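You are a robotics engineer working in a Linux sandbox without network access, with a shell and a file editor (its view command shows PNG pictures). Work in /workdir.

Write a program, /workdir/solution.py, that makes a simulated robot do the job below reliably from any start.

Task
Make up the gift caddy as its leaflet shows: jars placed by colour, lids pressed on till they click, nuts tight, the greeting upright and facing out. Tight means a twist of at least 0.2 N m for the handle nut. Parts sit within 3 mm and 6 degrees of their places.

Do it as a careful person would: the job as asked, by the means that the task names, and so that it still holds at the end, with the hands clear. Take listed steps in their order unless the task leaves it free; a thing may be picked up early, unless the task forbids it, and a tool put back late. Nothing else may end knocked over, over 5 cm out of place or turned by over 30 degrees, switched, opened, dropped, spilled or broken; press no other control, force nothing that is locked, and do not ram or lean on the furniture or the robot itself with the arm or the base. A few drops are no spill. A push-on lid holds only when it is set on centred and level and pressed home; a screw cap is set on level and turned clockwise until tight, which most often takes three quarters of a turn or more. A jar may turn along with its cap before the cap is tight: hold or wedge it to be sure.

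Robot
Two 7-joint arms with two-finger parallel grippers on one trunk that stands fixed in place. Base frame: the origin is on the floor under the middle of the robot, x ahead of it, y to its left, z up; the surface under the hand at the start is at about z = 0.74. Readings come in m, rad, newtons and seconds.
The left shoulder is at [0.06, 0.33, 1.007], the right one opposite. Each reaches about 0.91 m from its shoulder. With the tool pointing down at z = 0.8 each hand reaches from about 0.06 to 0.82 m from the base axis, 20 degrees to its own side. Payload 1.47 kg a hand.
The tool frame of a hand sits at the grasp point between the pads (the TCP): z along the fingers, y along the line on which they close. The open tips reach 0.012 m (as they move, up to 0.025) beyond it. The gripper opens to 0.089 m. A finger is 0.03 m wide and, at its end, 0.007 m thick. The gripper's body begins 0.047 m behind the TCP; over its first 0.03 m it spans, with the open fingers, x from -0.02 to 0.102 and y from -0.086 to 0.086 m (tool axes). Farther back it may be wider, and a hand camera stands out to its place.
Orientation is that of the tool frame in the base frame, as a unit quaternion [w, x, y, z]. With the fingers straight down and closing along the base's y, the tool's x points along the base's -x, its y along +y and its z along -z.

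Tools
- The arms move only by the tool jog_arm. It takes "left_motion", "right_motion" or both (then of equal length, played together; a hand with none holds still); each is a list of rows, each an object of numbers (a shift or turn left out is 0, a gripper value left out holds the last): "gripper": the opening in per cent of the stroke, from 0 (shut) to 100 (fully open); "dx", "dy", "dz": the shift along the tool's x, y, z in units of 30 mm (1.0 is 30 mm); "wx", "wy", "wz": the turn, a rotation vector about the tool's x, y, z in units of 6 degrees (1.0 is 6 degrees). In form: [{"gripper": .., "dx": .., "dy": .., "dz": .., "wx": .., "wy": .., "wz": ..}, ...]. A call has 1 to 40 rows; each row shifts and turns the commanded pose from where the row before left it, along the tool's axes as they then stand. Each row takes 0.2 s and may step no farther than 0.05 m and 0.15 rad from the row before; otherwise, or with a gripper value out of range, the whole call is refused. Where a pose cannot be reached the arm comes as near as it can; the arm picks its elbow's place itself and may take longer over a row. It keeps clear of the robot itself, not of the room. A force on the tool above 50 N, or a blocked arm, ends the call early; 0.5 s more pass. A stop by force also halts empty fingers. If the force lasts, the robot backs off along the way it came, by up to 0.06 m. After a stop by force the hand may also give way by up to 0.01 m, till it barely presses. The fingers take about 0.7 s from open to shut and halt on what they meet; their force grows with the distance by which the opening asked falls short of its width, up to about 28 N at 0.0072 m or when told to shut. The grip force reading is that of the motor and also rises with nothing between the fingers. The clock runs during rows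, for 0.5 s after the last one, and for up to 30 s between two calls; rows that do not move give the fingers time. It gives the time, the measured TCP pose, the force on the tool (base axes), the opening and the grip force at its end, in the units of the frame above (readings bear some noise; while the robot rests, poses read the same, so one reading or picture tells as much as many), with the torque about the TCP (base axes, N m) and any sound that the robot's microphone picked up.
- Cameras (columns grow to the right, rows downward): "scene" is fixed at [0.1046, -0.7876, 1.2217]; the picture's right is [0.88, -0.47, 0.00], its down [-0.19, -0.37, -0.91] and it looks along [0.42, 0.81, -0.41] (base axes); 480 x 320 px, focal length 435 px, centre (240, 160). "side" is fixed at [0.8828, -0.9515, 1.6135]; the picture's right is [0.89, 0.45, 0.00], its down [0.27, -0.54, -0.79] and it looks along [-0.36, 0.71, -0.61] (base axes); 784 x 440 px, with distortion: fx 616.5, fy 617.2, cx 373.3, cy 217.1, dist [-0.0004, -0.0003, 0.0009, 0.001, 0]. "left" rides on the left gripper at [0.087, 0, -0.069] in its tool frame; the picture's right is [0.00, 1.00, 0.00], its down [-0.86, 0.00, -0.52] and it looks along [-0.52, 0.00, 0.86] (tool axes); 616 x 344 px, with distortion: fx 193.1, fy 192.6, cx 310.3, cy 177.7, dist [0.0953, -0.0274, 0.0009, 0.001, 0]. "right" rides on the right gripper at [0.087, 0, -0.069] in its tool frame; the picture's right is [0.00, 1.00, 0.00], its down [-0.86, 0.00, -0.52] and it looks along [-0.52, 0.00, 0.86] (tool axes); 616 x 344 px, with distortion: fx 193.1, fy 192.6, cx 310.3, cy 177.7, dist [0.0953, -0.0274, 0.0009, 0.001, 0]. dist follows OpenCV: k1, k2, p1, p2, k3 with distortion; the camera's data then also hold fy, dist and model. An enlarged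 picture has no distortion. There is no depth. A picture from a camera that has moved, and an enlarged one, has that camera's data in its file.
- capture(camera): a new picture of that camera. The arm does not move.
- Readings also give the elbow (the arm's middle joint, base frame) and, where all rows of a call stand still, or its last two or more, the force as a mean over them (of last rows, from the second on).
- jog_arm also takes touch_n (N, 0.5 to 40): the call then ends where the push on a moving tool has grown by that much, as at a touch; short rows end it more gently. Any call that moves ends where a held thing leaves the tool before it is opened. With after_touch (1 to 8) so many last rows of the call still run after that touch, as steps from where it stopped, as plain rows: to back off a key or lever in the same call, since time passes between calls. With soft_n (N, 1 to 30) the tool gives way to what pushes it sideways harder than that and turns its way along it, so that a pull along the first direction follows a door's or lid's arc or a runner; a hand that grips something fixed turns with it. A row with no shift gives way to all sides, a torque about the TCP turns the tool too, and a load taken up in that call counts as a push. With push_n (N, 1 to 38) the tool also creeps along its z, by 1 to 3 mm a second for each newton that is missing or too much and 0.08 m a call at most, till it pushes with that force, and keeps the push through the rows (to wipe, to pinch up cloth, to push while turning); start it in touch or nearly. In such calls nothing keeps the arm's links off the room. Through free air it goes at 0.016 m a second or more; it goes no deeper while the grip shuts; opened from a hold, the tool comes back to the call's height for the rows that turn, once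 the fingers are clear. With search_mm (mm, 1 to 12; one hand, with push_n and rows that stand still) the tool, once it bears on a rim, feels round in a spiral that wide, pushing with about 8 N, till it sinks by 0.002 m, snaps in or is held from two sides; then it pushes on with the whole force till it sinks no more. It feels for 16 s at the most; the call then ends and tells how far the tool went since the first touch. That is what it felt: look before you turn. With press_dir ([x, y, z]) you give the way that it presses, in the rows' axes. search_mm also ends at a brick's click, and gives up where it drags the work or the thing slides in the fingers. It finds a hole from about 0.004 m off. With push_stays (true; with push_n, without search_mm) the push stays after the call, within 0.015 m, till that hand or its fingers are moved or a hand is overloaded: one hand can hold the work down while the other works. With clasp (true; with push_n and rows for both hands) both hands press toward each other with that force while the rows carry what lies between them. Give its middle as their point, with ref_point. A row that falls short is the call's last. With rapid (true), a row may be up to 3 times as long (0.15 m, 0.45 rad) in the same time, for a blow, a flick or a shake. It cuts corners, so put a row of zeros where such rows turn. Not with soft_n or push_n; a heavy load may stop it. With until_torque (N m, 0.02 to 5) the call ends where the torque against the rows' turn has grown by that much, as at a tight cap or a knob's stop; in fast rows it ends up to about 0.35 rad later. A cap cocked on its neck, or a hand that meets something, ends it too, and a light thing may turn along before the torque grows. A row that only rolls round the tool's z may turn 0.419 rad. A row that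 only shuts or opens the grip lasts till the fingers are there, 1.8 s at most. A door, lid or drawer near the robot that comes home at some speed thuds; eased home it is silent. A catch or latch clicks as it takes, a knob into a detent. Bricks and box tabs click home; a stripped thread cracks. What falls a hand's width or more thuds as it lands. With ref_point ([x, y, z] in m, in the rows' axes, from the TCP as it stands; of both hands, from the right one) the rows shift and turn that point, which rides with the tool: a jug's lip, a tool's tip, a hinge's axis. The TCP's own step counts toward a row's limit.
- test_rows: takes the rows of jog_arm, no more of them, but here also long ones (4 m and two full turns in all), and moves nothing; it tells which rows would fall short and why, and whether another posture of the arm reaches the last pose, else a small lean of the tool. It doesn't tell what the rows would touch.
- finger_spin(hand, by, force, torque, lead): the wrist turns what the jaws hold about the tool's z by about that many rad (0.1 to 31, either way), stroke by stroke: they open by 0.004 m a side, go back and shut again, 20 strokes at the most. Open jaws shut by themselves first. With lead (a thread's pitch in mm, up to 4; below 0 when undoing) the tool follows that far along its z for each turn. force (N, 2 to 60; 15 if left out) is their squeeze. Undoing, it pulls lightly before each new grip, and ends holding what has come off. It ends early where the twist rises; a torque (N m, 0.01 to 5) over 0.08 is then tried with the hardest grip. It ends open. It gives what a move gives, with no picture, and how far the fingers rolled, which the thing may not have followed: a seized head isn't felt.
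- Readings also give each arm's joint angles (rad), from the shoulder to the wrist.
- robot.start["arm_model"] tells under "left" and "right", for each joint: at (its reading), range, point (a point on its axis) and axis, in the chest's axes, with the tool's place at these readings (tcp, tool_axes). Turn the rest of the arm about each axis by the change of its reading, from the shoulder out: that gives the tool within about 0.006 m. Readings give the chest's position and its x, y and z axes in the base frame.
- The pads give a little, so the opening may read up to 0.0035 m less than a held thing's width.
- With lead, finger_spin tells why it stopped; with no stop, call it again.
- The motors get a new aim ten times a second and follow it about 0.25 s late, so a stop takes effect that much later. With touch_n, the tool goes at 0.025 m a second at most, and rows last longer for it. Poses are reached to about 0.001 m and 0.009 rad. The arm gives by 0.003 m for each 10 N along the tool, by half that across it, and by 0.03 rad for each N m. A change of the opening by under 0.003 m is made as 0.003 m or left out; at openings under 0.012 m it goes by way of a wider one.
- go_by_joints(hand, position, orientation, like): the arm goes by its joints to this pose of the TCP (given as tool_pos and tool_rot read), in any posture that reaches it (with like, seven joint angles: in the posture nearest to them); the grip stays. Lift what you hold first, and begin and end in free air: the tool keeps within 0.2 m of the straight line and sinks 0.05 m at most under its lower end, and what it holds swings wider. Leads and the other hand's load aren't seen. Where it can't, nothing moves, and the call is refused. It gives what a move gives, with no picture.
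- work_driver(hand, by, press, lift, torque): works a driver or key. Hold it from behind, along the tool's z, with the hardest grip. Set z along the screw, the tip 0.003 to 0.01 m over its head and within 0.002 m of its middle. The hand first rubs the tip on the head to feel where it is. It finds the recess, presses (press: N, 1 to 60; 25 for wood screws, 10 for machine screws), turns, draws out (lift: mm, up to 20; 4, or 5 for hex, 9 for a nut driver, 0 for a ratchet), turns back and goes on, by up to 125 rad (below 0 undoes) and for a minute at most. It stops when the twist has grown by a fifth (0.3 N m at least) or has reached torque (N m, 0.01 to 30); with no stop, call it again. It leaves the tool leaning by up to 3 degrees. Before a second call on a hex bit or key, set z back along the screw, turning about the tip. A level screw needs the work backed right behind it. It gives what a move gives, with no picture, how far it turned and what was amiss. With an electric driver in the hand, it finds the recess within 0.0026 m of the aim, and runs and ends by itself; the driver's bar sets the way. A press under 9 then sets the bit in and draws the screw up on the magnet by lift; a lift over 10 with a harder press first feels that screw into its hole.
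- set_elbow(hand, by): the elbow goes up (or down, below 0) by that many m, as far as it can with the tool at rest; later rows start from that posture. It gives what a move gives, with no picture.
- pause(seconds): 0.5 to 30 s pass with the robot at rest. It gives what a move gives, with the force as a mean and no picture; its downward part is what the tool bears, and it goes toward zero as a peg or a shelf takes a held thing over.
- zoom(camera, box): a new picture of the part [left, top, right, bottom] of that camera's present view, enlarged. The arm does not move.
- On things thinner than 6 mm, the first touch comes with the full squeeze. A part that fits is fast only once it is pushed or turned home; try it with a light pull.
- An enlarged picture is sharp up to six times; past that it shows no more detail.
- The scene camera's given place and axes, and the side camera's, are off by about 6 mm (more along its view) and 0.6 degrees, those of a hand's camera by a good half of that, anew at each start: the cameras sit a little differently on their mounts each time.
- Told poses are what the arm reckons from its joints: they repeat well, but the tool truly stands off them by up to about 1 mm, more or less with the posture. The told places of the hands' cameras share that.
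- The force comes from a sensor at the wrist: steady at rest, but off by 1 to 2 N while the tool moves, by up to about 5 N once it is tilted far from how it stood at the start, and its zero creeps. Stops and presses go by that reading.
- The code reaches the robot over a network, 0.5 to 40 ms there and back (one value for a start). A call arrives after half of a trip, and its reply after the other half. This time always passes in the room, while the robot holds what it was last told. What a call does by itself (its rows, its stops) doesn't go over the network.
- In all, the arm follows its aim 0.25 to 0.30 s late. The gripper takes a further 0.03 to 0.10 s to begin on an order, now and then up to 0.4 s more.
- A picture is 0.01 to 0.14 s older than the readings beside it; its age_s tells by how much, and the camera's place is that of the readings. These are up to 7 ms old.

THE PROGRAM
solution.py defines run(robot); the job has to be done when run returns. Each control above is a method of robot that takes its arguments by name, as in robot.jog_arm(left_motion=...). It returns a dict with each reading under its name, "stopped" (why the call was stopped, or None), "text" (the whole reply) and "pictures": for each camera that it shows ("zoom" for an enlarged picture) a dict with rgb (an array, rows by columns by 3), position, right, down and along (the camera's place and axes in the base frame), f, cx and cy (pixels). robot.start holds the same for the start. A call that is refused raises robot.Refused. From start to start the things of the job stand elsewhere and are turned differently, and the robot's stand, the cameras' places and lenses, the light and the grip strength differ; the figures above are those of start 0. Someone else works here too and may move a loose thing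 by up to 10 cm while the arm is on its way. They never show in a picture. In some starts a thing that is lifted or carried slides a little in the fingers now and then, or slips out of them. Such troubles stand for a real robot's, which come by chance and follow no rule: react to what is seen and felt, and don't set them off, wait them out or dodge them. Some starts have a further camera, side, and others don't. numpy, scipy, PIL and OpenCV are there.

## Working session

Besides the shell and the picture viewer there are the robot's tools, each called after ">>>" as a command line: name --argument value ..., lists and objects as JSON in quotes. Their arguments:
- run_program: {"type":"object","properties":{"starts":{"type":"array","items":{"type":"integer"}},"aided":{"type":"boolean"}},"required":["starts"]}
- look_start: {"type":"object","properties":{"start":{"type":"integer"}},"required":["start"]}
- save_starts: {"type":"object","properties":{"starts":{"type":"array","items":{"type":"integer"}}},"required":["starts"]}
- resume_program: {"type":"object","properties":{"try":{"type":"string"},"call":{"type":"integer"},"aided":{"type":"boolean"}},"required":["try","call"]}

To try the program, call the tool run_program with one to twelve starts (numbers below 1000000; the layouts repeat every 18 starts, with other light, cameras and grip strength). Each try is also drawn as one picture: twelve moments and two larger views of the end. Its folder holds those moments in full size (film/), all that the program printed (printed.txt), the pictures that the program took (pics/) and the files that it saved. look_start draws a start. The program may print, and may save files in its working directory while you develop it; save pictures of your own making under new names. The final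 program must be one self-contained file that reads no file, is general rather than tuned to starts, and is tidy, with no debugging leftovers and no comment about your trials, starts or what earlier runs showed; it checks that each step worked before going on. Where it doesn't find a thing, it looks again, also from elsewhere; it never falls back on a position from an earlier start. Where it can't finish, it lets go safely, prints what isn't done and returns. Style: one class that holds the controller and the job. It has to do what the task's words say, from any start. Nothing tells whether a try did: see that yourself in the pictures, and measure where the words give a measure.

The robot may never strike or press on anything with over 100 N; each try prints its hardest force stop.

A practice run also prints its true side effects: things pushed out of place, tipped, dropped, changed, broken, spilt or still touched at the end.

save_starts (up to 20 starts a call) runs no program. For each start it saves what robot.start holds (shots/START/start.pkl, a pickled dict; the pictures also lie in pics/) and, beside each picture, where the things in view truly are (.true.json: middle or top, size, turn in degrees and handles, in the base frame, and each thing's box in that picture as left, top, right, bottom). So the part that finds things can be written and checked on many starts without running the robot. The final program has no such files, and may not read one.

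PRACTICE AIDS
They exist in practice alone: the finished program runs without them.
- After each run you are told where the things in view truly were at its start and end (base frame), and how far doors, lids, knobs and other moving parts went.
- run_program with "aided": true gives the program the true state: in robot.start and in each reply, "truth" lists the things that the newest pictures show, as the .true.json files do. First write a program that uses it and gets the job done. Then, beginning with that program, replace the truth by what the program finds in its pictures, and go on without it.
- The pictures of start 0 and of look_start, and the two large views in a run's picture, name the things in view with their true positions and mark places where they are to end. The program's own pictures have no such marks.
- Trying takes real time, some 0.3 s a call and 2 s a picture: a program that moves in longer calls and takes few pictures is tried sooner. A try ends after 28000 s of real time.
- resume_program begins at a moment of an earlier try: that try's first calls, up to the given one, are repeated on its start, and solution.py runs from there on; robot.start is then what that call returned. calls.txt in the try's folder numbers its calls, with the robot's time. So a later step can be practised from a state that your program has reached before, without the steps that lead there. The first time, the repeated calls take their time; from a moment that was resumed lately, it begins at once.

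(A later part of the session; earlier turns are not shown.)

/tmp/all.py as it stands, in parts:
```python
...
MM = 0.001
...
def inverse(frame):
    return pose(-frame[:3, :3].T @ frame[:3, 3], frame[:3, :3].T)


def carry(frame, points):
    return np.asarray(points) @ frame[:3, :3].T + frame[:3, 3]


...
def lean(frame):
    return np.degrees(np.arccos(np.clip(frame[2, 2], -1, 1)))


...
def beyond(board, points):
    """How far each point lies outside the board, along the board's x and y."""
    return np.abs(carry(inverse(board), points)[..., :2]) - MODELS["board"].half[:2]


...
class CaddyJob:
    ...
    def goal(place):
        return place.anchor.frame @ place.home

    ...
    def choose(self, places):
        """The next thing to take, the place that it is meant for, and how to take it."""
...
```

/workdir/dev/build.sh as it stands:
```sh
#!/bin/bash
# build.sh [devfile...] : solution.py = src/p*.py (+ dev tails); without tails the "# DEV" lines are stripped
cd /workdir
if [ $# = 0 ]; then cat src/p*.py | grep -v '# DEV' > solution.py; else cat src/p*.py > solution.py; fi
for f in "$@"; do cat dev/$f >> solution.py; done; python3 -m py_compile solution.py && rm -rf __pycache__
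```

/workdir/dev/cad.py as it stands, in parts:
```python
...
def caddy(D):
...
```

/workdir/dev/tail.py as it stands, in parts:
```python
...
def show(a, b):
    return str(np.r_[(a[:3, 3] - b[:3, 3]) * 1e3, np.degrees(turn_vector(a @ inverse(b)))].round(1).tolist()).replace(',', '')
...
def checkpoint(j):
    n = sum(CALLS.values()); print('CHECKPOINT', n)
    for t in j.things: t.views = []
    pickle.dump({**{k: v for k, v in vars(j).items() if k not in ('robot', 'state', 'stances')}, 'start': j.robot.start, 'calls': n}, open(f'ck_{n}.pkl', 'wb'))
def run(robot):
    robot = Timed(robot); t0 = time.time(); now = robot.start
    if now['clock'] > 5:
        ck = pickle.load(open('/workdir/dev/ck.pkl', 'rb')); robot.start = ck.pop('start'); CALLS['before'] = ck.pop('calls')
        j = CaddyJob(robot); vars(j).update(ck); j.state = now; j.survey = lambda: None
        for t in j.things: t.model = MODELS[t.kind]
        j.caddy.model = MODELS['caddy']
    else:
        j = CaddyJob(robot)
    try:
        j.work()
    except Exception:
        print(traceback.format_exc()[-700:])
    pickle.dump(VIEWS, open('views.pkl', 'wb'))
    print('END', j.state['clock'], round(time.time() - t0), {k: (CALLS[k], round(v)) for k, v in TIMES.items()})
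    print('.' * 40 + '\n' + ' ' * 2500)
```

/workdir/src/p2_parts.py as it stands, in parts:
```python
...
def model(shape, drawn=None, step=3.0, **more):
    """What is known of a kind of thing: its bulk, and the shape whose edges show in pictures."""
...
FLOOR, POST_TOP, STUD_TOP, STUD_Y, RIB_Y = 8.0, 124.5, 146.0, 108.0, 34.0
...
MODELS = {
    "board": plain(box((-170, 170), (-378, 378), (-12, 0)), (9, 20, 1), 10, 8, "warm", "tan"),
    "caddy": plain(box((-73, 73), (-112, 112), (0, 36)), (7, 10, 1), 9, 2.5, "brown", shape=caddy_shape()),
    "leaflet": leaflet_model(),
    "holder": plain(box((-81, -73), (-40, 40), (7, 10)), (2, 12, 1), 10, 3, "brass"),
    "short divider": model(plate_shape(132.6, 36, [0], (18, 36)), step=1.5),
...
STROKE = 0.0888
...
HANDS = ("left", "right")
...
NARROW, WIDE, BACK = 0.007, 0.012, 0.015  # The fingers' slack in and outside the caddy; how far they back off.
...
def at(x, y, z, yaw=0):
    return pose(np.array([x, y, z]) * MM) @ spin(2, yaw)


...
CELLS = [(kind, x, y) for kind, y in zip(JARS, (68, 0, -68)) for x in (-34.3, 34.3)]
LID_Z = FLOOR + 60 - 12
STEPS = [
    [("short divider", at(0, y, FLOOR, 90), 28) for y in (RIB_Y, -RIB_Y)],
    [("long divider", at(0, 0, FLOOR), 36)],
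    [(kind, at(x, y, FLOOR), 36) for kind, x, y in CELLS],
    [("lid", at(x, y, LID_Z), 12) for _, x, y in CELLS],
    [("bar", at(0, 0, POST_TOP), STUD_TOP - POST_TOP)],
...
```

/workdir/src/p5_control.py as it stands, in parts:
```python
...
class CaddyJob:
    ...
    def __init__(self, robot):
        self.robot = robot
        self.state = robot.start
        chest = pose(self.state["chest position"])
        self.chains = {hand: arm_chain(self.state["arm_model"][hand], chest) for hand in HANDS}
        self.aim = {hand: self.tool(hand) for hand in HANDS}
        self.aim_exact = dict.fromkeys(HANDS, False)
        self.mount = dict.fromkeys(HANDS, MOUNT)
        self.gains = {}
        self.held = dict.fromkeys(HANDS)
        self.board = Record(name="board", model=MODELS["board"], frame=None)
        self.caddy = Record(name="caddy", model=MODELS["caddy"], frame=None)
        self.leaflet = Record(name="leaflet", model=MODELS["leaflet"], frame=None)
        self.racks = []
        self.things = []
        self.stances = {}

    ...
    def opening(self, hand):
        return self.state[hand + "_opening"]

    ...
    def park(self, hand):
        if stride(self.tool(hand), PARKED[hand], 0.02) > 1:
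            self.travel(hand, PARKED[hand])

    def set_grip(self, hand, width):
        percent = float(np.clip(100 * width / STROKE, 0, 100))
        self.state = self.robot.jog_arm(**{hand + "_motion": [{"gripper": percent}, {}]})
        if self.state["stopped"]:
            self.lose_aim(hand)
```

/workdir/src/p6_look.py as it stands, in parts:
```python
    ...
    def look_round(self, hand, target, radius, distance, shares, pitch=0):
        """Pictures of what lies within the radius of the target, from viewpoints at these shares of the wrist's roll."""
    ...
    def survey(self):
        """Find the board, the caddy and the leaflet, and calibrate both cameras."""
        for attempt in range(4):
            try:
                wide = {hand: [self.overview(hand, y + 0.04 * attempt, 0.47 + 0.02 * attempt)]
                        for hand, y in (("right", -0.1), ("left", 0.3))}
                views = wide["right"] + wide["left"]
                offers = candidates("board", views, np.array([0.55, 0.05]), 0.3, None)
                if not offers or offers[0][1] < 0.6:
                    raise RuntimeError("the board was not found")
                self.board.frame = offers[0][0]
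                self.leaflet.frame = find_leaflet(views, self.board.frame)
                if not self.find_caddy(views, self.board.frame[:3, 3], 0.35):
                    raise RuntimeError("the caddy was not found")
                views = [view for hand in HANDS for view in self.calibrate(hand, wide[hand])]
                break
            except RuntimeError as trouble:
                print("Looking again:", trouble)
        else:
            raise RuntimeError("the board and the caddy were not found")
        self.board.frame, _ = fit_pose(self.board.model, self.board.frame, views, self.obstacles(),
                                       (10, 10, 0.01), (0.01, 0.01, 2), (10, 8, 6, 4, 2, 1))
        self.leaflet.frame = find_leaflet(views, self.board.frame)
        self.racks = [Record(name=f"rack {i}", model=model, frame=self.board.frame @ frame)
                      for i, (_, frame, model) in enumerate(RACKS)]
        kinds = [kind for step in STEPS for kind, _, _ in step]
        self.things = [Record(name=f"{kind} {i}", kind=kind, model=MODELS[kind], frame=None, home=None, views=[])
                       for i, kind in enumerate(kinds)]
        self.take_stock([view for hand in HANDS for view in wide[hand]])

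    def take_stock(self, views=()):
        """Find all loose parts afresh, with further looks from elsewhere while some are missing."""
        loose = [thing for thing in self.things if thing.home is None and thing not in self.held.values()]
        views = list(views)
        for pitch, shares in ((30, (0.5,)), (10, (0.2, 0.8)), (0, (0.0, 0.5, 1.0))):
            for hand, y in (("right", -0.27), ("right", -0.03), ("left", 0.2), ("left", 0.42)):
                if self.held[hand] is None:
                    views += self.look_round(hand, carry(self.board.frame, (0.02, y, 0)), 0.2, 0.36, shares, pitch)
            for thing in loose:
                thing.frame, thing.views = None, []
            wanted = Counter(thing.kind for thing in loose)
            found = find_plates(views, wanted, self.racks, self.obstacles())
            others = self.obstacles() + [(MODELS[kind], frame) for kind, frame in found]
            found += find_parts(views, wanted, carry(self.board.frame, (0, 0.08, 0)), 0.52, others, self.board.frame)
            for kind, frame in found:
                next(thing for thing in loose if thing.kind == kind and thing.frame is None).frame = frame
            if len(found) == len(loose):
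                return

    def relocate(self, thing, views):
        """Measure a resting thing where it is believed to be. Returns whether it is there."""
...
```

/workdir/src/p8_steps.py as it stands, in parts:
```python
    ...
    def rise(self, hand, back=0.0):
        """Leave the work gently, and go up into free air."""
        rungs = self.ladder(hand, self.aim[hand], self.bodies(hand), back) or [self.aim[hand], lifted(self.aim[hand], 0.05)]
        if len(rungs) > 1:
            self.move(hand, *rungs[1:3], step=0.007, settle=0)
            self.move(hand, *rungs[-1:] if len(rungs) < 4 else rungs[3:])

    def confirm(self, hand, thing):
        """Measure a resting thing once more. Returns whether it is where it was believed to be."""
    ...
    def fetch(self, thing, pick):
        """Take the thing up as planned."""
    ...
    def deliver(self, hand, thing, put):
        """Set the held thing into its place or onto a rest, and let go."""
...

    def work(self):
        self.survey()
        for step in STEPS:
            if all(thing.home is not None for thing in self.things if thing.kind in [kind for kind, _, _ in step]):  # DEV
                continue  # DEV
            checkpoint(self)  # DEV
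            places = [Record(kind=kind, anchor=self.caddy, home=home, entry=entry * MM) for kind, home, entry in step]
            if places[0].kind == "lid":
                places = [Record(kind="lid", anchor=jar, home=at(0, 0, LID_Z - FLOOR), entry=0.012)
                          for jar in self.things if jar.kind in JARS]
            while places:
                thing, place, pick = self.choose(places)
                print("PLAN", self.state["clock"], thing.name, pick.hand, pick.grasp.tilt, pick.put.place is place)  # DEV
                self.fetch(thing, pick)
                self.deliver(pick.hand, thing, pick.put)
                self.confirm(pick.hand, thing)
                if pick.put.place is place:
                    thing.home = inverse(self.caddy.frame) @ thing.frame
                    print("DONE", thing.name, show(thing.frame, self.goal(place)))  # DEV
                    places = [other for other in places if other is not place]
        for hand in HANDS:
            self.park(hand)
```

```bash
cd /workdir; cut -c1-220 runs/013_start4/printed.txt | grep -v '^ *$'
```

```text
[1] [2] [3] [4] [5] [6] [7] CAL left 0.890302066772655 0.24702532154069115 0.0
[8] [9] [10] [11] [12] CAL right 0.8026565464895635 0.1980109788404413 0.0
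[13] [14] [15] [16] CHECKPOINT 43
PLAN 98.4 short divider 1 right 0 True
[17] CONFIRM short divider 1 0.94 [0.3 -1.4 0.0 -0.0 0.0 -0.0]
[18] CONFIRM short divider 1 0.91 [-0.4 0.2 0.0 -0.0 -0.0 0.1]
GRIP right short divider 1 4.0 25.9 [-0.2 -0.4 0.0 0.3 0.2 -0.1]
[19] SIGHT False 0.99 [0.5 0.1 0.2 0.0 -0.4 0.2] 0.83 [-0.7 0.3 0.2 -0.0 -0.0 -0.0]
[20] [21] SIGHT True 1.0 [0.7 0.0 0.1 0.1 -0.2 0.3] 0.85 [-0.4 0.0 0.2 0.0 -0.1 0.0]
ARRIVE [-0.4 -0.1 -0.2 -0.0 -0.1 0.0]
LOWER stopped in row 19  [0.4 0.1 -0.3 -0.0 0.1 0.2] [-0.7, -0.4, 0.8] []
[22] CONFIRM short divider 1 0.98 [0.4 0.1 -0.0 0.0 0.0 0.2]
DONE short divider 1 [0.7 0.2 -0.3 -0.0 0.1 0.3]
PLAN 146.9 short divider 0 left 0 True
[23] CONFIRM short divider 0 0.75 [0.4 -0.6 -0.0 0.0 0.0 0.2]
[24] CONFIRM short divider 0 0.98 [-0.3 0.5 0.0 0.0 0.0 0.0]
GRIP left short divider 0 4.0 26.0 [-0.0 0.5 -0.2 0.0 0.2 -0.3]
[25] SIGHT False 0.88 [0.4 0.0 0.0 0.1 -0.2 0.0] 0.89 [1.4 0.1 -0.5 0.0 0.0 0.1]
[26] [27] SIGHT True 1.0 [0.8 0.0 -0.3 -0.1 0.1 0.1] 0.91 [0.2 0.0 0.1 0.0 0.1 0.0]
ARRIVE [0.2 -0.4 -0.4 -0.3 -0.0 0.1]
LOWER stopped in row 18  [0.5 -0.5 0.3 -0.2 -0.0 0.1] [-0.1, 0.4, -0.5] []
[28] CONFIRM short divider 0 0.99 [-0.0 -0.1 0.0 -0.0 0.0 0.1]
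DONE short divider 0 [0.5 -0.7 0.3 -0.2 -0.0 0.1]
CHECKPOINT 87
PLAN 198.9 long divider 2 right 13 True
[29] CONFIRM long divider 2 1.0 [0.2 0.0 0.0 0.0 -0.0 0.0]
[30] CONFIRM long divider 2 0.98 [-0.2 0.8 -0.0 0.0 0.0 -0.1]
GRIP right long divider 2 4.0 25.7 [-0.1 1.1 1.0 0.2 0.0 0.1]
[31] SIGHT False 0.95 [0.1 0.3 -0.0 -0.0 0.1 0.1] 0.86 [-0.6 -0.8 0.1 0.0 -0.0 -0.1]
[32] [33] SIGHT True 1.0 [-0.5 0.2 -0.2 -0.1 0.8 0.2] 0.82 [-0.3 0.1 0.3 0.0 -0.0 0.0]
ARRIVE [0.3 0.5 0.0 0.0 -0.0 0.1]
LOWER stopped in row 21  [0.1 0.3 1.1 -0.3 -0.2 0.1] [-0.9, 0.4, 1.0] []
[34] CONFIRM long divider 2 0.98 [-0.0 0.0 -0.0 -0.0 0.0 0.1]
DONE long divider 2 [0.2 0.1 1.2 0.5 -0.5 -179.8]
CHECKPOINT 110
PLAN 250.2 orange jar 8 left 0 True
[35] CONFIRM orange jar 8 0.8 [0.2 0.9 0.0 0.0 0.0 -0.0]
[36] CONFIRM orange jar 8 0.78 [-0.1 -0.0 0.0 0.0 0.0 0.0]
GRIP left orange jar 8 51.5 27.5 [0.3 -0.1 0.6 -0.0 0.2 0.2]
[37] SIGHT False 0.91 [-0.0 -0.1 -0.1 0.0 -0.3 0.0] 0.88 [1.0 0.3 -0.5 -0.0 0.0 0.2]
[38] [39] SIGHT True 0.81 [-0.1 -0.1 -0.2 0.1 -0.6 0.0] 0.84 [0.5 -0.1 0.2 0.0 0.0 0.0]
ARRIVE [0.2 0.2 0.2 0.1 -0.1 -0.3]
LOWER stopped in row 21  [0.8 -0.2 1.2 0.1 -0.1 -0.3] [-0.5, 0.0, -0.1] []
[40] CONFIRM orange jar 8 0.78 [-0.0 0.1 0.0 0.0 0.0 0.4]
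DONE orange jar 8 [1.0 -0.1 1.2 -0.0 -0.2 50.0]
PLAN 296.4 green jar 5 left 0 True
[41] CONFIRM green jar 5 0.9 [-0.2 0.6 0.0 0.0 0.0 -0.0]
[42] CONFIRM green jar 5 0.79 [0.3 -0.2 0.0 0.0 0.0 -0.0]
GRIP left green jar 5 51.2 27.5 [0.1 -0.5 0.7 -0.2 -0.1 -0.2]
Traceback (most recent call last):
  File "solution.py", line 1484, in run
    j.work()
    ~~~~~~^^
  File "solution.py", line 1427, in work
    self.fetch(thing, pick)
    ~~~~~~~~~~^^^^^^^^^^^^^
  File "solution.py", line 1356, in fetch
    self.rise(hand)
    ~~~~~~~~~^^^^^^
  File "solution.py", line 1324, in rise
    self.move(hand, *rungs[-1:] if len(rungs) < 4 else rungs[3:])
    ~~~~~~~~~^^^^^^^^^^^^^^^^^^^^^^^^^^^^^^^^^^^^^^^^^^^^^^^^^^^^
  File "solution.py", line 920, in move
    raise RuntimeError(stopped)
RuntimeError: stopped in row 6 (left hand): the held thing left the tool; the commanded pose is now the measured one
END 313.9 293 {'jog_arm': (87, 247), 'go_by_joints': (14, 11), 'zoom': (42, 23)}
........................................
```

View /workdir/runs/013_start4/film.png

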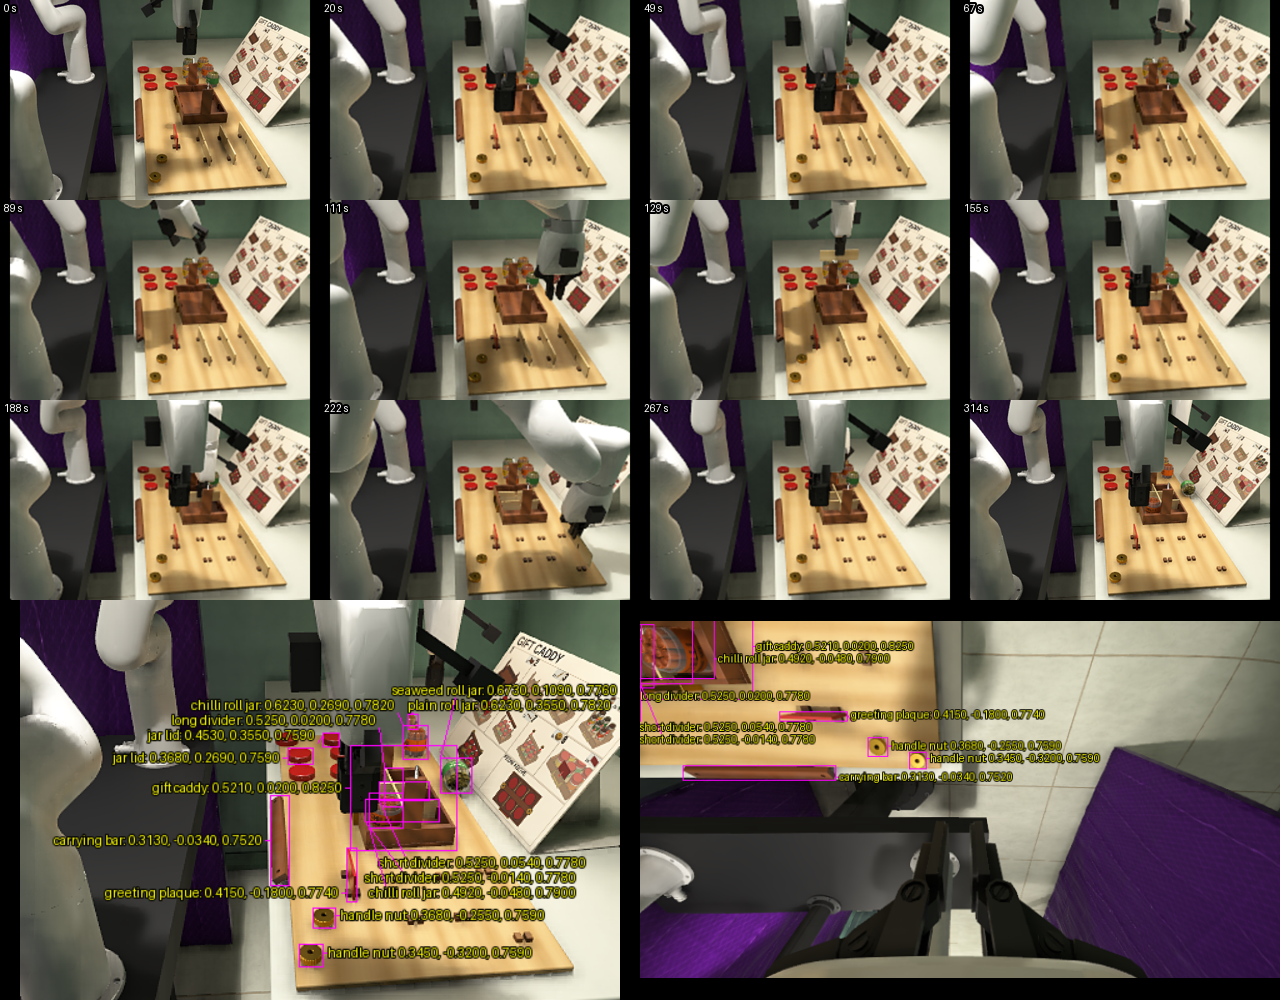

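```bash
cd /workdir
python3 - <<'EOF'
p='src/p8_steps.py'; s=open(p).read()
i=s.index("    def work(self):")
s=s[:i]+'''    def open_places(self):
        """The places that are still empty in the leaflet's earliest unfinished step."""
        for step in self.steps:
            places = [place for place in step if place.thing is None]
            if places:
                return places
        return []

    def advance(self, places):
        """Move one thing into its place, or onto a rest on its way there."""
        thing, place, pick = self.choose(places)
        if not thing.studied and (lean(thing.frame) > 5 or abs(beyond(self.board.frame, thing.frame[:3, 3]).max()) < 0.025):
            self.study(pick.hand, thing)
            return
        print("PLAN", self.state["clock"], thing.name, pick.hand, pick.grasp.tilt, pick.put.place is place)  # DEV
        self.fetch(thing, pick)
        self.deliver(pick.hand, thing, pick.put)
        if not self.confirm(pick.hand, thing):
            raise RuntimeError(f"the {thing.kind} is not where it was put")
        if pick.put.place is place:
            thing.home, place.thing = inverse(self.caddy.frame) @ thing.frame, thing
            print("DONE", thing.name, show(thing.frame, self.goal(place) @ pick.put.turned))  # DEV
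            for lid_place in self.steps[3]:
                if lid_place.anchor is place:
                    lid_place.anchor = thing

    def study(self, hand, thing):
        """Measure a thing from several sides."""
        views = self.look_round(hand, carry(thing.frame, thing.model.middle), thing.model.half.max(), 0.24, (0.1, 0.5, 0.9))
        if not self.relocate(thing, views):
            raise RuntimeError(f"the {thing.kind} is not where it was")
        thing.studied = True

    def recover(self):
        """Get the hands free after a setback, and look at everything anew."""
        for hand in HANDS:
            thing = self.held[hand]
            if thing and self.opening(hand) < max(2 * thing.model.half[0] - 0.005, 0.0008):
                self.held[hand] = thing = None
            if thing:
                raise SystemError("held")
            self.set_grip(hand, min(self.opening(hand) + NARROW, STROKE))
            self.rise(hand, BACK)
        self.take_stock()

    def work(self):
        self.survey()
        setbacks, upset = 0, False
        while self.open_places():
            try:
                if upset:
                    self.recover()
                    upset = False
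                checkpoint(self)  # DEV
                self.advance(self.open_places())
            except RuntimeError as trouble:
                print("Setback:", trouble)
                setbacks, upset = setbacks + 1, True
                if setbacks > 4:
                    raise
        for hand in HANDS:
            self.park(hand)
'''
open(p,'w').write(s)
p='src/p5_control.py'; s=open(p).read()
s=s.replace('''        self.things = []
''','''        self.things = [Record(name=f"{kind} {i}", kind=kind, model=MODELS[kind], frame=None, home=None, studied=False)
                       for i, (kind, _, _) in enumerate(sum(STEPS, []))]
        self.steps = [[Record(name=f"place {i}", kind=kind, anchor=self.caddy, home=home, entry=entry * MM, thing=None)
                       for i, (kind, home, entry) in enumerate(step)] for step in STEPS]
        for cell, place in zip(self.steps[2], self.steps[3]):
            place.anchor = cell
''')
open(p,'w').write(s)
p='src/p6_look.py'; s=open(p).read()
s=s.replace('''        kinds = [kind for step in STEPS for kind, _, _ in step]
        self.things = [Record(name=f"{kind} {i}", kind=kind, model=MODELS[kind], frame=None, home=None, views=[])
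                       for i, kind in enumerate(kinds)]
''','')
s=s.replace("thing.frame, thing.views = None, []","thing.frame, thing.studied = None, False")
open(p,'w').write(s)
p='src/p2_parts.py'; s=open(p).read()
s=s.replace('''LID_Z = FLOOR + 60 - 12
''','').replace('''[("lid", at(x, y, LID_Z), 12) for _, x, y in CELLS]''','''[("lid", at(0, 0, 48), 12) for _ in CELLS]''')
open(p,'w').write(s)
p='dev/tail.py'; s=open(p).read()
s=s.replace("    for t in j.things: t.views = []\n","").replace("print('CHECKPOINT', n)","print('CK', n, end=' ')").replace("    print('.' * 40 + '\\n' + ' ' * 2500)\n","")
s=s.replace("'start': j.robot.start,","'start': {**j.robot.start, 'pictures': {h: j.robot.start['pictures'][h] for h in HANDS}},")
open(p,'w').write(s)
EOF
dev/build.sh tail.py
```

```text
(no output)
```

>>> run_program --starts '[5,14,3]'

```text
start 5: the program ran to its end; ended at 476 s after 236 calls; force stops 0; side effects: caddy jar0 is still touched; picture: runs/014_start5/film.png
truly, at the start (base frame, m): gift caddy middle [0.45, -0.003, 0.825], turned -89.0 degrees; long divider middle [0.57, -0.24, 0.77], turned -90.0 degrees; short divider middle [0.505, -0.22, 0.77], turned -90.0 degrees; short divider middle [0.44, -0.22, 0.77], turned -90.0 degrees; plain roll jar middle [0.488, 0.269, 0.782], turned -90.0 degrees; plain roll jar middle [0.573, 0.355, 0.782], turned -90.0 degrees; seaweed roll jar middle [0.573, 0.183, 0.782], turned -90.0 degrees; seaweed roll jar middle [0.495, 0.38, 0.782], turned -154.0 degrees; chilli roll jar middle [0.488, 0.183, 0.782], turned -90.0 degrees; chilli roll jar middle [0.599, 0.278, 0.782], turned -98.0 degrees; carrying bar middle [0.309, 0.014, 0.758], turned -83.0 degrees; greeting plaque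 middle [0.365, -0.18, 0.774], turned -90.0 degrees; handle nut middle [0.318, -0.267, 0.759], turned 176.0 degrees; handle nut middle [0.33, -0.355, 0.759], turned 43.0 degrees; jar lid middle [0.291, 0.298, 0.759], turned -107.0 degrees; jar lid middle [0.398, 0.392, 0.759], turned -136.0 degrees
truly, at the end (base frame, m): gift caddy middle [0.449, -0.002, 0.825], turned -89.0 degrees; long divider middle [0.454, -0.002, 0.778], turned 91.0 degrees; short divider middle [0.455, -0.036, 0.778], turned 1.0 degrees; short divider middle [0.453, 0.032, 0.778], turned 1.0 degrees; plain roll jar middle [0.418, 0.064, 0.831], turned -98.0 degrees; plain roll jar middle [0.573, 0.355, 0.782], turned -90.0 degrees; seaweed roll jar middle [0.42, -0.004, 0.79], turned -88.0 degrees; seaweed roll jar middle [0.495, 0.38, 0.782], turned -154.0 degrees; chilli roll jar middle [0.422, -0.073, 0.79], turned -66.0 degrees; chilli roll jar middle [0.599, 0.278, 0.782], turned -98.0 degrees; carrying bar middle [0.309, 0.014, 0.758], turned -83.0 degrees; greeting plaque middle [0.365, -0.18, 0.774], turned -90.0 degrees; handle nut middle [0.318, -0.267, 0.759], turned 176.0 degrees; handle nut middle [0.33, -0.355, 0.759], turned 43.0 degrees; jar lid middle [0.291, 0.298, 0.759], turned -107.0 degrees; jar lid middle [0.398, 0.392, 0.759], turned -136.0 degrees
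ar 6 left 0 True
[57] CONFIRM green jar 6 0.65 [-0.5 2.1 0.0 0.0 0.0 -0.0]
[58] CONFIRM green jar 6 0.58 [-0.7 -0.2 0.0 0.0 0.0 -0.0]
GRIP left green jar 6 50.8 27.4 [-0.0 0.0 0.3 -0.1 0.0 -0.1]
[59] SIGHT False 0.73 [0.3 0.7 0.1 0.0 0.1 -0.0] 0.82 [-0.5 -0.1 -0.4 -0.0 0.0 0.0]
[60] [61] SIGHT True 0.37 [-1.7 -0.1 -0.3 0.0 -0.2 0.0] 0.89 [0.8 0.5 0.0 0.0 0.0 0.1]
ARRIVE [-0.6 -0.1 -0.2 0.1 -0.1 -0.1]
LOWER stopped in row 21  [-0.4 -0.4 -0.5 0.1 -0.1 -0.0] [-0.3, 0.1, 0.6] []
[62] CONFIRM green jar 6 0.53 [-0.4 -2.3 -0.0 -0.0 0.0 -0.0]
DONE green jar 6 [-0.7 -2.5 -0.5 0.1 -0.1 -0.0]
CK 193 PLAN 419.5 yellow jar 3 left 0 True
[63] CONFIRM yellow jar 3 0.69 [-0.8 0.7 0.0 0.0 -0.0 -0.0]
[64] CONFIRM yellow jar 3 0.58 [0.1 0.6 0.0 -0.0 -0.0 -0.0]
GRIP left yellow jar 3 50.8 27.3 [-0.3 0.4 -0.2 0.2 -0.1 0.1]
[65] SIGHT False 0.5 [-0.3 0.3 -0.0 0.0 0.0 -0.0] 0.84 [-1.2 -0.8 -0.3 0.0 -0.0 -0.1]
[66] [67] SIGHT True 0.64 [0.5 0.7 -0.2 0.1 0.8 -0.0] 0.84 [0.7 0.5 0.1 0.0 -0.0 0.2]
ARRIVE [-0.3 -0.3 0.1 -0.0 -0.2 -0.0]
LOWER stopped in row 6 ( [-0.1 -0.9 38.1 0.1 -0.2 0.1] [-0.5, -0.5, 0.9] []
[68] [69] SIGHT True 0.62 [0.2 0.1 -0.2 0.1 0.0 -0.0] 0.82 [-0.2 -0.1 -0.0 0.0 -0.0 -0.0]
ARRIVE [-0.1 -0.1 -0.0 0.0 -0.2 -0.2]
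LOWER stopped in row 6 ( [0.3 -1.2 38.1 0.1 -0.2 -0.2] [-0.8, -1.0, 0.6] []
[70] [71] SIGHT True 0.65 [0.1 0.0 -0.2 0.1 -0.0 -0.0] 0.84 [0.2 0.4 0.0 0.0 -0.0 -0.0]
ARRIVE [-0.1 -0.3 -0.1 0.0 -0.3 0.2]
LOWER stopped in row 6 ( [0.1 -1.2 38.8 0.2 -0.2 0.2] [-0.8, -1.2, 0.3] []
[72] [73] SIGHT True 0.65 [0.1 -0.0 -0.1 0.0 0.0 -0.0] 0.81 [0.1 0.0 0.2 0.0 -0.0 -0.0]
ARRIVE [0.3 -0.2 0.6 0.1 -0.2 0.2]
LOWER stopped in row 6 ( [0.3 -0.9 38.4 0.2 -0.2 0.2] [-0.9, -0.7, 0.7] []
[74] [75] SIGHT True 0.66 [-0.0 -0.0 -0.2 0.0 -0.1 -0.0] 0.82 [-0.0 -0.1 0.1 0.0 0.0 -0.0]
ARRIVE [-0.2 -0.5 0.3 0.1 -0.2 0.1]
LOWER stopped in row 6 ( [0.1 -1.2 39.1 0.2 -0.1 0.1] [-1.3, -1.2, 0.8] []
[76] [77] SIGHT True 0.65 [0.1 0.0 -0.2 0.0 -0.1 -0.0] 0.81 [-0.2 0.3 -0.3 0.0 0.0 -0.1]
ARRIVE [-0.4 -0.2 0.0 0.1 -0.1 -0.2]
LOWER stopped in row 7 ( [0.3 -1.5 37.2 0.3 -0.3 -0.2] [-0.4, -0.4, 0.3] []
Setback: the yellow jar does not go in
Traceback (most recent call last):
  File "solution.py", line 1524, in run
    j.work()
    ~~~~~~^^
  File "solution.py", line 1466, in work
    self.recover()
    ~~~~~~~~~~~~^^
  File "solution.py", line 1455, in recover
    raise SystemError("held")
SystemError: held

END 476.1 491 {'jog_arm': (140, 416), 'go_by_joints': (19, 17), 'zoom': (77, 38)}

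start 14: the program ran to its end; ended at 409 s after 183 calls; force stops 0; side effects: caddy jar0 is still touched; picture: runs/014_start14/film.png
truly, at the start (base frame, m): gift caddy middle [0.509, 0.114, 0.825], turned -90.0 degrees; long divider middle [0.61, -0.145, 0.77], turned -90.0 degrees; short divider middle [0.545, -0.125, 0.77], turned -90.0 degrees; short divider middle [0.48, -0.126, 0.77], turned -90.0 degrees; plain roll jar middle [0.525, 0.364, 0.782], turned -90.0 degrees; plain roll jar middle [0.634, 0.458, 0.782], turned 130.0 degrees; seaweed roll jar middle [0.611, 0.278, 0.782], turned -90.0 degrees; seaweed roll jar middle [0.524, 0.45, 0.782], turned -90.0 degrees; chilli roll jar middle [0.526, 0.278, 0.782], turned -90.0 degrees; chilli roll jar middle [0.61, 0.364, 0.782], turned -90.0 degrees; carrying bar middle [0.364, 0.114, 0.758], turned -90.0 degrees; greeting plaque middle [0.405, -0.086, 0.774], turned -90.0 degrees; handle nut middle [0.343, -0.185, 0.759], turned 135.0 degrees; handle nut middle [0.408, -0.24, 0.759], turned -59.0 degrees; jar lid middle [0.355, 0.362, 0.759], turned -90.0 degrees; jar lid middle [0.439, 0.449, 0.759], turned -90.0 degrees
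truly, at the end (base frame, m): gift caddy middle [0.509, 0.115, 0.825], turned -90.0 degrees; long divider middle [0.513, 0.115, 0.778], turned -90.0 degrees; short divider middle [0.513, 0.149, 0.778], turned 0.0 degrees; short divider middle [0.514, 0.081, 0.778], turned 0.0 degrees; plain roll jar middle [0.478, 0.183, 0.836], turned 50.0 degrees; plain roll jar middle [0.634, 0.458, 0.782], turned 130.0 degrees; seaweed roll jar middle [0.479, 0.115, 0.79], turned -29.0 degrees; seaweed roll jar middle [0.524, 0.45, 0.782], turned -90.0 degrees; chilli roll jar middle [0.479, 0.047, 0.79], turned -35.0 degrees; chilli roll jar middle [0.61, 0.364, 0.782], turned -90.0 degrees; carrying bar middle [0.364, 0.114, 0.758], turned -90.0 degrees; greeting plaque middle [0.405, -0.086, 0.774], turned -90.0 degrees; handle nut middle [0.343, -0.185, 0.759], turned 135.0 degrees; handle nut middle [0.408, -0.24, 0.759], turned -59.0 degrees; jar lid middle [0.355, 0.362, 0.759], turned -90.0 degrees; jar lid middle [0.439, 0.449, 0.759], turned -90.0 degrees
NFIRM long divider 2 1.0 [0.0 0.8 -0.0 -0.0 0.0 0.1]
[38] CONFIRM long divider 2 1.0 [-0.3 -0.2 -0.0 -0.0 -0.0 0.0]
GRIP left long divider 2 3.8 25.5 [-0.0 0.6 -0.0 -0.2 -0.1 -0.0]
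[39] SIGHT False 1.0 [-0.2 0.3 0.2 0.0 -0.4 0.0] 0.91 [-0.8 -0.2 0.3 -0.0 -0.0 -0.0]
[40] [41] SIGHT True 1.0 [0.7 0.3 0.2 0.0 -0.3 0.0] 0.91 [-0.2 -0.2 -0.2 0.0 -0.0 0.0]
ARRIVE [-0.1 0.2 0.2 0.3 -0.0 -0.0]
LOWER stopped in row 20  [-0.2 0.6 0.5 0.0 0.1 -0.0] [0.0, -0.1, 1.8] []
[42] CONFIRM long divider 2 1.0 [-0.0 0.2 0.0 -0.0 0.0 -0.0]
DONE long divider 2 [-0.3 0.8 0.5 0.0 0.1 -0.1]
CK 128 PLAN 302.1 orange jar 8 left 0 True
[43] CONFIRM orange jar 8 0.82 [-0.4 -0.0 0.0 0.0 -0.0 -0.0]
[44] CONFIRM orange jar 8 0.74 [0.2 -0.3 0.0 0.0 0.0 -0.0]
GRIP left orange jar 8 51.5 27.8 [0.1 0.2 0.3 0.1 -0.1 0.1]
[45] SIGHT False 0.98 [0.6 0.3 -0.4 -0.0 -0.2 -0.0] 0.85 [0.4 0.4 0.0 -0.0 -0.0 -0.0]
[46] [47] SIGHT True 0.8 [0.4 0.4 -0.3 0.0 -0.3 0.0] 0.81 [0.3 -0.2 0.1 -0.0 -0.0 0.0]
ARRIVE [-0.6 0.1 -0.4 0.2 0.2 -0.1]
LOWER stopped in row 21  [0.0 -0.2 0.7 -0.1 -0.1 -0.1] [-0.5, -0.2, 1.7] []
[48] CONFIRM orange jar 8 0.79 [-0.4 0.6 -0.0 0.0 0.0 -0.1]
DONE orange jar 8 [-0.3 0.3 0.7 -0.1 -0.1 -0.1]
CK 149 PLAN 340.6 green jar 5 left 0 True
[49] CONFIRM green jar 5 0.85 [-0.2 0.1 0.0 0.0 0.0 -0.0]
[50] CONFIRM green jar 5 0.74 [0.4 -0.1 0.0 0.0 0.0 -0.0]
GRIP left green jar 5 51.2 28.0 [0.0 -0.4 0.5 0.1 -0.1 0.2]
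[51] SIGHT False 0.78 [0.5 0.4 -0.2 -0.0 -0.5 -0.0] 0.88 [-0.1 0.6 -0.1 0.0 0.0 0.1]
[52] [53] SIGHT True 0.77 [0.6 0.3 -0.5 -0.0 -0.5 -0.0] 0.91 [0.2 0.4 -0.1 -0.0 0.0 -0.0]
ARRIVE [-0.4 -0.1 -0.5 -0.2 -0.0 -0.1]
LOWER stopped in row 19  [-0.2 0.2 1.4 -0.2 -0.0 -0.1] [-0.5, 0.1, 1.8] []
[54] CONFIRM green jar 5 0.84 [-0.4 -0.3 0.0 0.0 0.0 -0.2]
DONE green jar 5 [-0.5 -0.3 1.4 -0.2 -0.0 -0.3]
CK 170 PLAN 379.2 yellow jar 4 left 0 True
[55] CONFIRM yellow jar 4 0.86 [-0.2 -0.1 0.0 0.0 0.0 -0.0]
[56] CONFIRM yellow jar 4 0.78 [0.7 -0.2 0.0 0.0 0.0 -0.0]
GRIP left yellow jar 4 51.8 27.9 [-0.3 -0.2 -0.0 -0.1 -0.2 0.0]
[57] SIGHT False 0.82 [0.1 0.3 -0.5 0.0 -0.4 0.0] 0.92 [-0.7 -0.4 0.2 0.0 -0.0 -0.1]
Setback: something is in the way
Traceback (most recent call last):
  File "solution.py", line 1524, in run
    j.work()
    ~~~~~~^^
  File "solution.py", line 1466, in work
    self.recover()
    ~~~~~~~~~~~~^^
  File "solution.py", line 1455, in recover
    raise SystemError("held")
SystemError: held

END 409.1 392 {'jog_arm': (109, 317), 'go_by_joints': (17, 12), 'zoom': (57, 28)}

start 3: the program ran to its end; ended at 235 s after 108 calls; force stops 0; side effects: caddy long is still touched; picture: runs/014_start3/film.png
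truly, at the start (base frame, m): gift caddy middle [0.57, 0.12, 0.825], turned -90.0 degrees; long divider middle [0.67, -0.14, 0.77], turned -90.0 degrees; short divider middle [0.605, -0.12, 0.77], turned -90.0 degrees; short divider middle [0.54, -0.12, 0.77], turned -90.0 degrees; plain roll jar middle [0.588, 0.369, 0.782], turned -90.0 degrees; plain roll jar middle [0.684, 0.489, 0.782], turned 13.0 degrees; seaweed roll jar middle [0.673, 0.283, 0.782], turned -90.0 degrees; seaweed roll jar middle [0.588, 0.455, 0.782], turned -90.0 degrees; chilli roll jar middle [0.588, 0.283, 0.782], turned -90.0 degrees; chilli roll jar middle [0.712, 0.405, 0.782], turned 26.0 degrees; carrying bar middle [0.425, 0.12, 0.758], turned -90.0 degrees; greeting plaque middle [0.465, -0.08, 0.774], turned -90.0 degrees; handle nut middle [0.387, -0.118, 0.759], turned 131.0 degrees; handle nut middle [0.392, -0.184, 0.759], turned -124.0 degrees; jar lid middle [0.372, 0.362, 0.758], turned -15.0 degrees; jar lid middle [0.503, 0.455, 0.759], turned -90.0 degrees
truly, at the end (base frame, m): gift caddy middle [0.583, 0.116, 0.825], turned -84.0 degrees; long divider middle [0.575, 0.099, 0.827], turned 93.0 degrees; short divider middle [0.584, 0.15, 0.778], turned 6.0 degrees; short divider middle [0.591, 0.082, 0.778], turned 5.0 degrees; plain roll jar middle [0.588, 0.369, 0.782], turned -90.0 degrees; plain roll jar middle [0.684, 0.489, 0.782], turned 13.0 degrees; seaweed roll jar middle [0.673, 0.283, 0.782], turned -90.0 degrees; seaweed roll jar middle [0.588, 0.455, 0.782], turned -90.0 degrees; chilli roll jar middle [0.588, 0.283, 0.782], turned -90.0 degrees; chilli roll jar middle [0.712, 0.405, 0.782], turned 26.0 degrees; carrying bar middle [0.425, 0.12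, 0.758], turned -90.0 degrees; greeting plaque middle [0.465, -0.08, 0.774], turned -90.0 degrees; handle nut middle [0.387, -0.118, 0.759], turned 131.0 degrees; handle nut middle [0.392, -0.184, 0.759], turned -124.0 degrees; jar lid middle [0.372, 0.362, 0.758], turned -15.0 degrees; jar lid middle [0.503, 0.455, 0.759], turned -90.0 degrees
[1] [2] [3] [4] [5] [6] [7] CAL left 0.8702359346642469 0.1957733469034564 0.0
[8] [9] [10] [11] [12] CAL right 0.863013698630137 0.24156117342644945 0.0
[13] [14] [15] [16] CK 44 PLAN 99.4 short divider 1 left 0 True
[17] CONFIRM short divider 1 0.81 [0.3 -1.0 -0.0 -0.0 -0.0 -0.1]
[18] CONFIRM short divider 1 0.95 [-0.3 0.4 0.0 0.0 -0.0 0.1]
GRIP left short divider 1 4.0 25.7 [-0.1 0.5 0.2 -0.2 0.2 -0.1]
[19] SIGHT False 0.81 [-0.4 -0.2 0.0 0.0 -0.1 0.0] 0.86 [0.4 -0.1 -0.1 0.0 0.0 0.1]
[20] [21] SIGHT True 0.98 [0.8 -0.2 -0.1 0.1 -0.2 -0.1] 0.81 [0.5 0.0 0.1 0.0 0.0 -0.0]
ARRIVE [0.1 0.2 0.1 -0.0 0.2 0.1]
LOWER stopped in row 19  [0.4 -0.2 0.2 -0.0 0.0 0.1] [0.2, -0.1, -0.3] []
[22] CONFIRM short divider 1 0.98 [-0.0 0.3 0.0 0.0 -0.0 0.1]
DONE short divider 1 [0.3 0.2 0.2 -0.0 0.0 0.1]
CK 65 PLAN 148.1 short divider 0 left 0 True
[23] CONFIRM short divider 0 0.98 [0.2 -0.3 -0.0 0.0 0.0 0.3]
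[24] CONFIRM short divider 0 0.98 [-0.3 -0.3 -0.0 0.0 -0.0 0.1]
GRIP left short divider 0 4.0 25.7 [-0.1 0.3 -0.2 -0.1 -0.1 -0.1]
[25] SIGHT False 0.84 [0.6 -0.2 -0.1 0.0 0.0 -0.1] 0.8 [-0.4 -0.2 0.1 -0.0 -0.0 -0.1]
[26] [27] SIGHT True 0.99 [0.5 -0.2 -0.3 0.1 -0.1 -0.1] 0.84 [0.1 0.3 -0.2 -0.0 0.0 0.0]
ARRIVE [0.6 -0.0 -0.6 0.0 0.3 -0.2]
LOWER stopped in row 19  [0.9 -0.3 0.2 0.0 -0.1 -0.2] [-0.1, 0.1, 0.0] []
[28] CONFIRM short divider 0 0.98 [-0.2 0.2 0.0 -0.0 -0.0 0.1]
DONE short divider 0 [0.7 -0.1 0.2 0.0 -0.1 -0.1]
CK 86 PLAN 189.9 long divider 2 right 13 True
[29] CONFIRM long divider 2 1.0 [-0.2 -0.1 -0.0 0.0 0.0 -0.0]
[30] CONFIRM long divider 2 0.94 [0.3 0.5 0.0 -0.0 0.0 0.1]
GRIP right long divider 2 4.0 25.6 [0.2 -1.6 0.6 0.2 0.2 -0.2]
[31] SIGHT False 0.82 [0.0 0.0 0.1 0.2 -0.2 0.2] 0.9 [-0.6 -0.7 0.3 -0.0 -0.0 -0.1]
[32] [33] SIGHT True 0.99 [-1.0 0.2 0.4 0.4 -1.0 0.1] 0.37 [4.0 -0.7 -0.0 -0.0 -0.0 0.9]
[34] Setback: the right hand fell short
Traceback (most recent call last):
  File "solution.py", line 1524, in run
    j.work()
    ~~~~~~^^
  File "solution.py", line 1466, in work
    self.recover()
    ~~~~~~~~~~~~^^
  File "solution.py", line 1455, in recover
    raise SystemError("held")
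SystemError: held

END 234.8 220 {'jog_arm': (62, 183), 'go_by_joints': (12, 10), 'zoom': (34, 16)}
```

```bash
cd /workdir; sed -i "s/{k: (CALLS\[k\], round(v)) for k, v in TIMES.items()})/{k: (CALLS[k], round(v)) for k, v in TIMES.items()})\n    print('.' * 40 + '\\\\n' + ' ' * 2500)/" dev/tail.py; tail -3 dev/tail.py; grep -n -i "setback\|SEE" runs/014_start{5,14}/printed.txt | cut -c1-150; ls runs/014_start5/pics | tail -25 | tr '\n' ' '; ls runs/014_start5/film; python3 - <<'EOF'
import cv2,numpy as np,glob
ims=[cv2.imread(f'/workdir/runs/014_start{s}/film.png')[600:] for s in (5,14,3)]
cv2.imwrite('/workdir/dev/a.png',np.vstack(ims))
EOF
```

```text
    pickle.dump(VIEWS, open('views.pkl', 'wb'))
    print('END', j.state['clock'], round(time.time() - t0), {k: (CALLS[k], round(v)) for k, v in TIMES.items()})
    print('.' * 40 + '\n' + ' ' * 2500)
runs/014_start5/printed.txt:83:Setback: the yellow jar does not go in
runs/014_start14/printed.txt:58:Setback: something is in the way
243_zoom.png 246_zoom.json 246_zoom.png 247_zoom.json 247_zoom.png 251_zoom.json 251_zoom.png 252_zoom.json 252_zoom.png 256_zoom.json 256_zoom.png 257_zoom.json 257_zoom.png 261_zoom.json 261_zoom.png 262_zoom.json 262_zoom.png 266_zoom.json 266_zoom.png 267_zoom.json 267_zoom.png 272_zoom.json 272_zoom.png 273_zoom.json 273_zoom.png 00_0s.png
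01_31s.png
02_55s.png
03_78s.png
04_105s.png
05_139s.png
06_169s.png
07_217s.png
08_270s.png
09_342s.png
10_402s.png
11_476s.png
```

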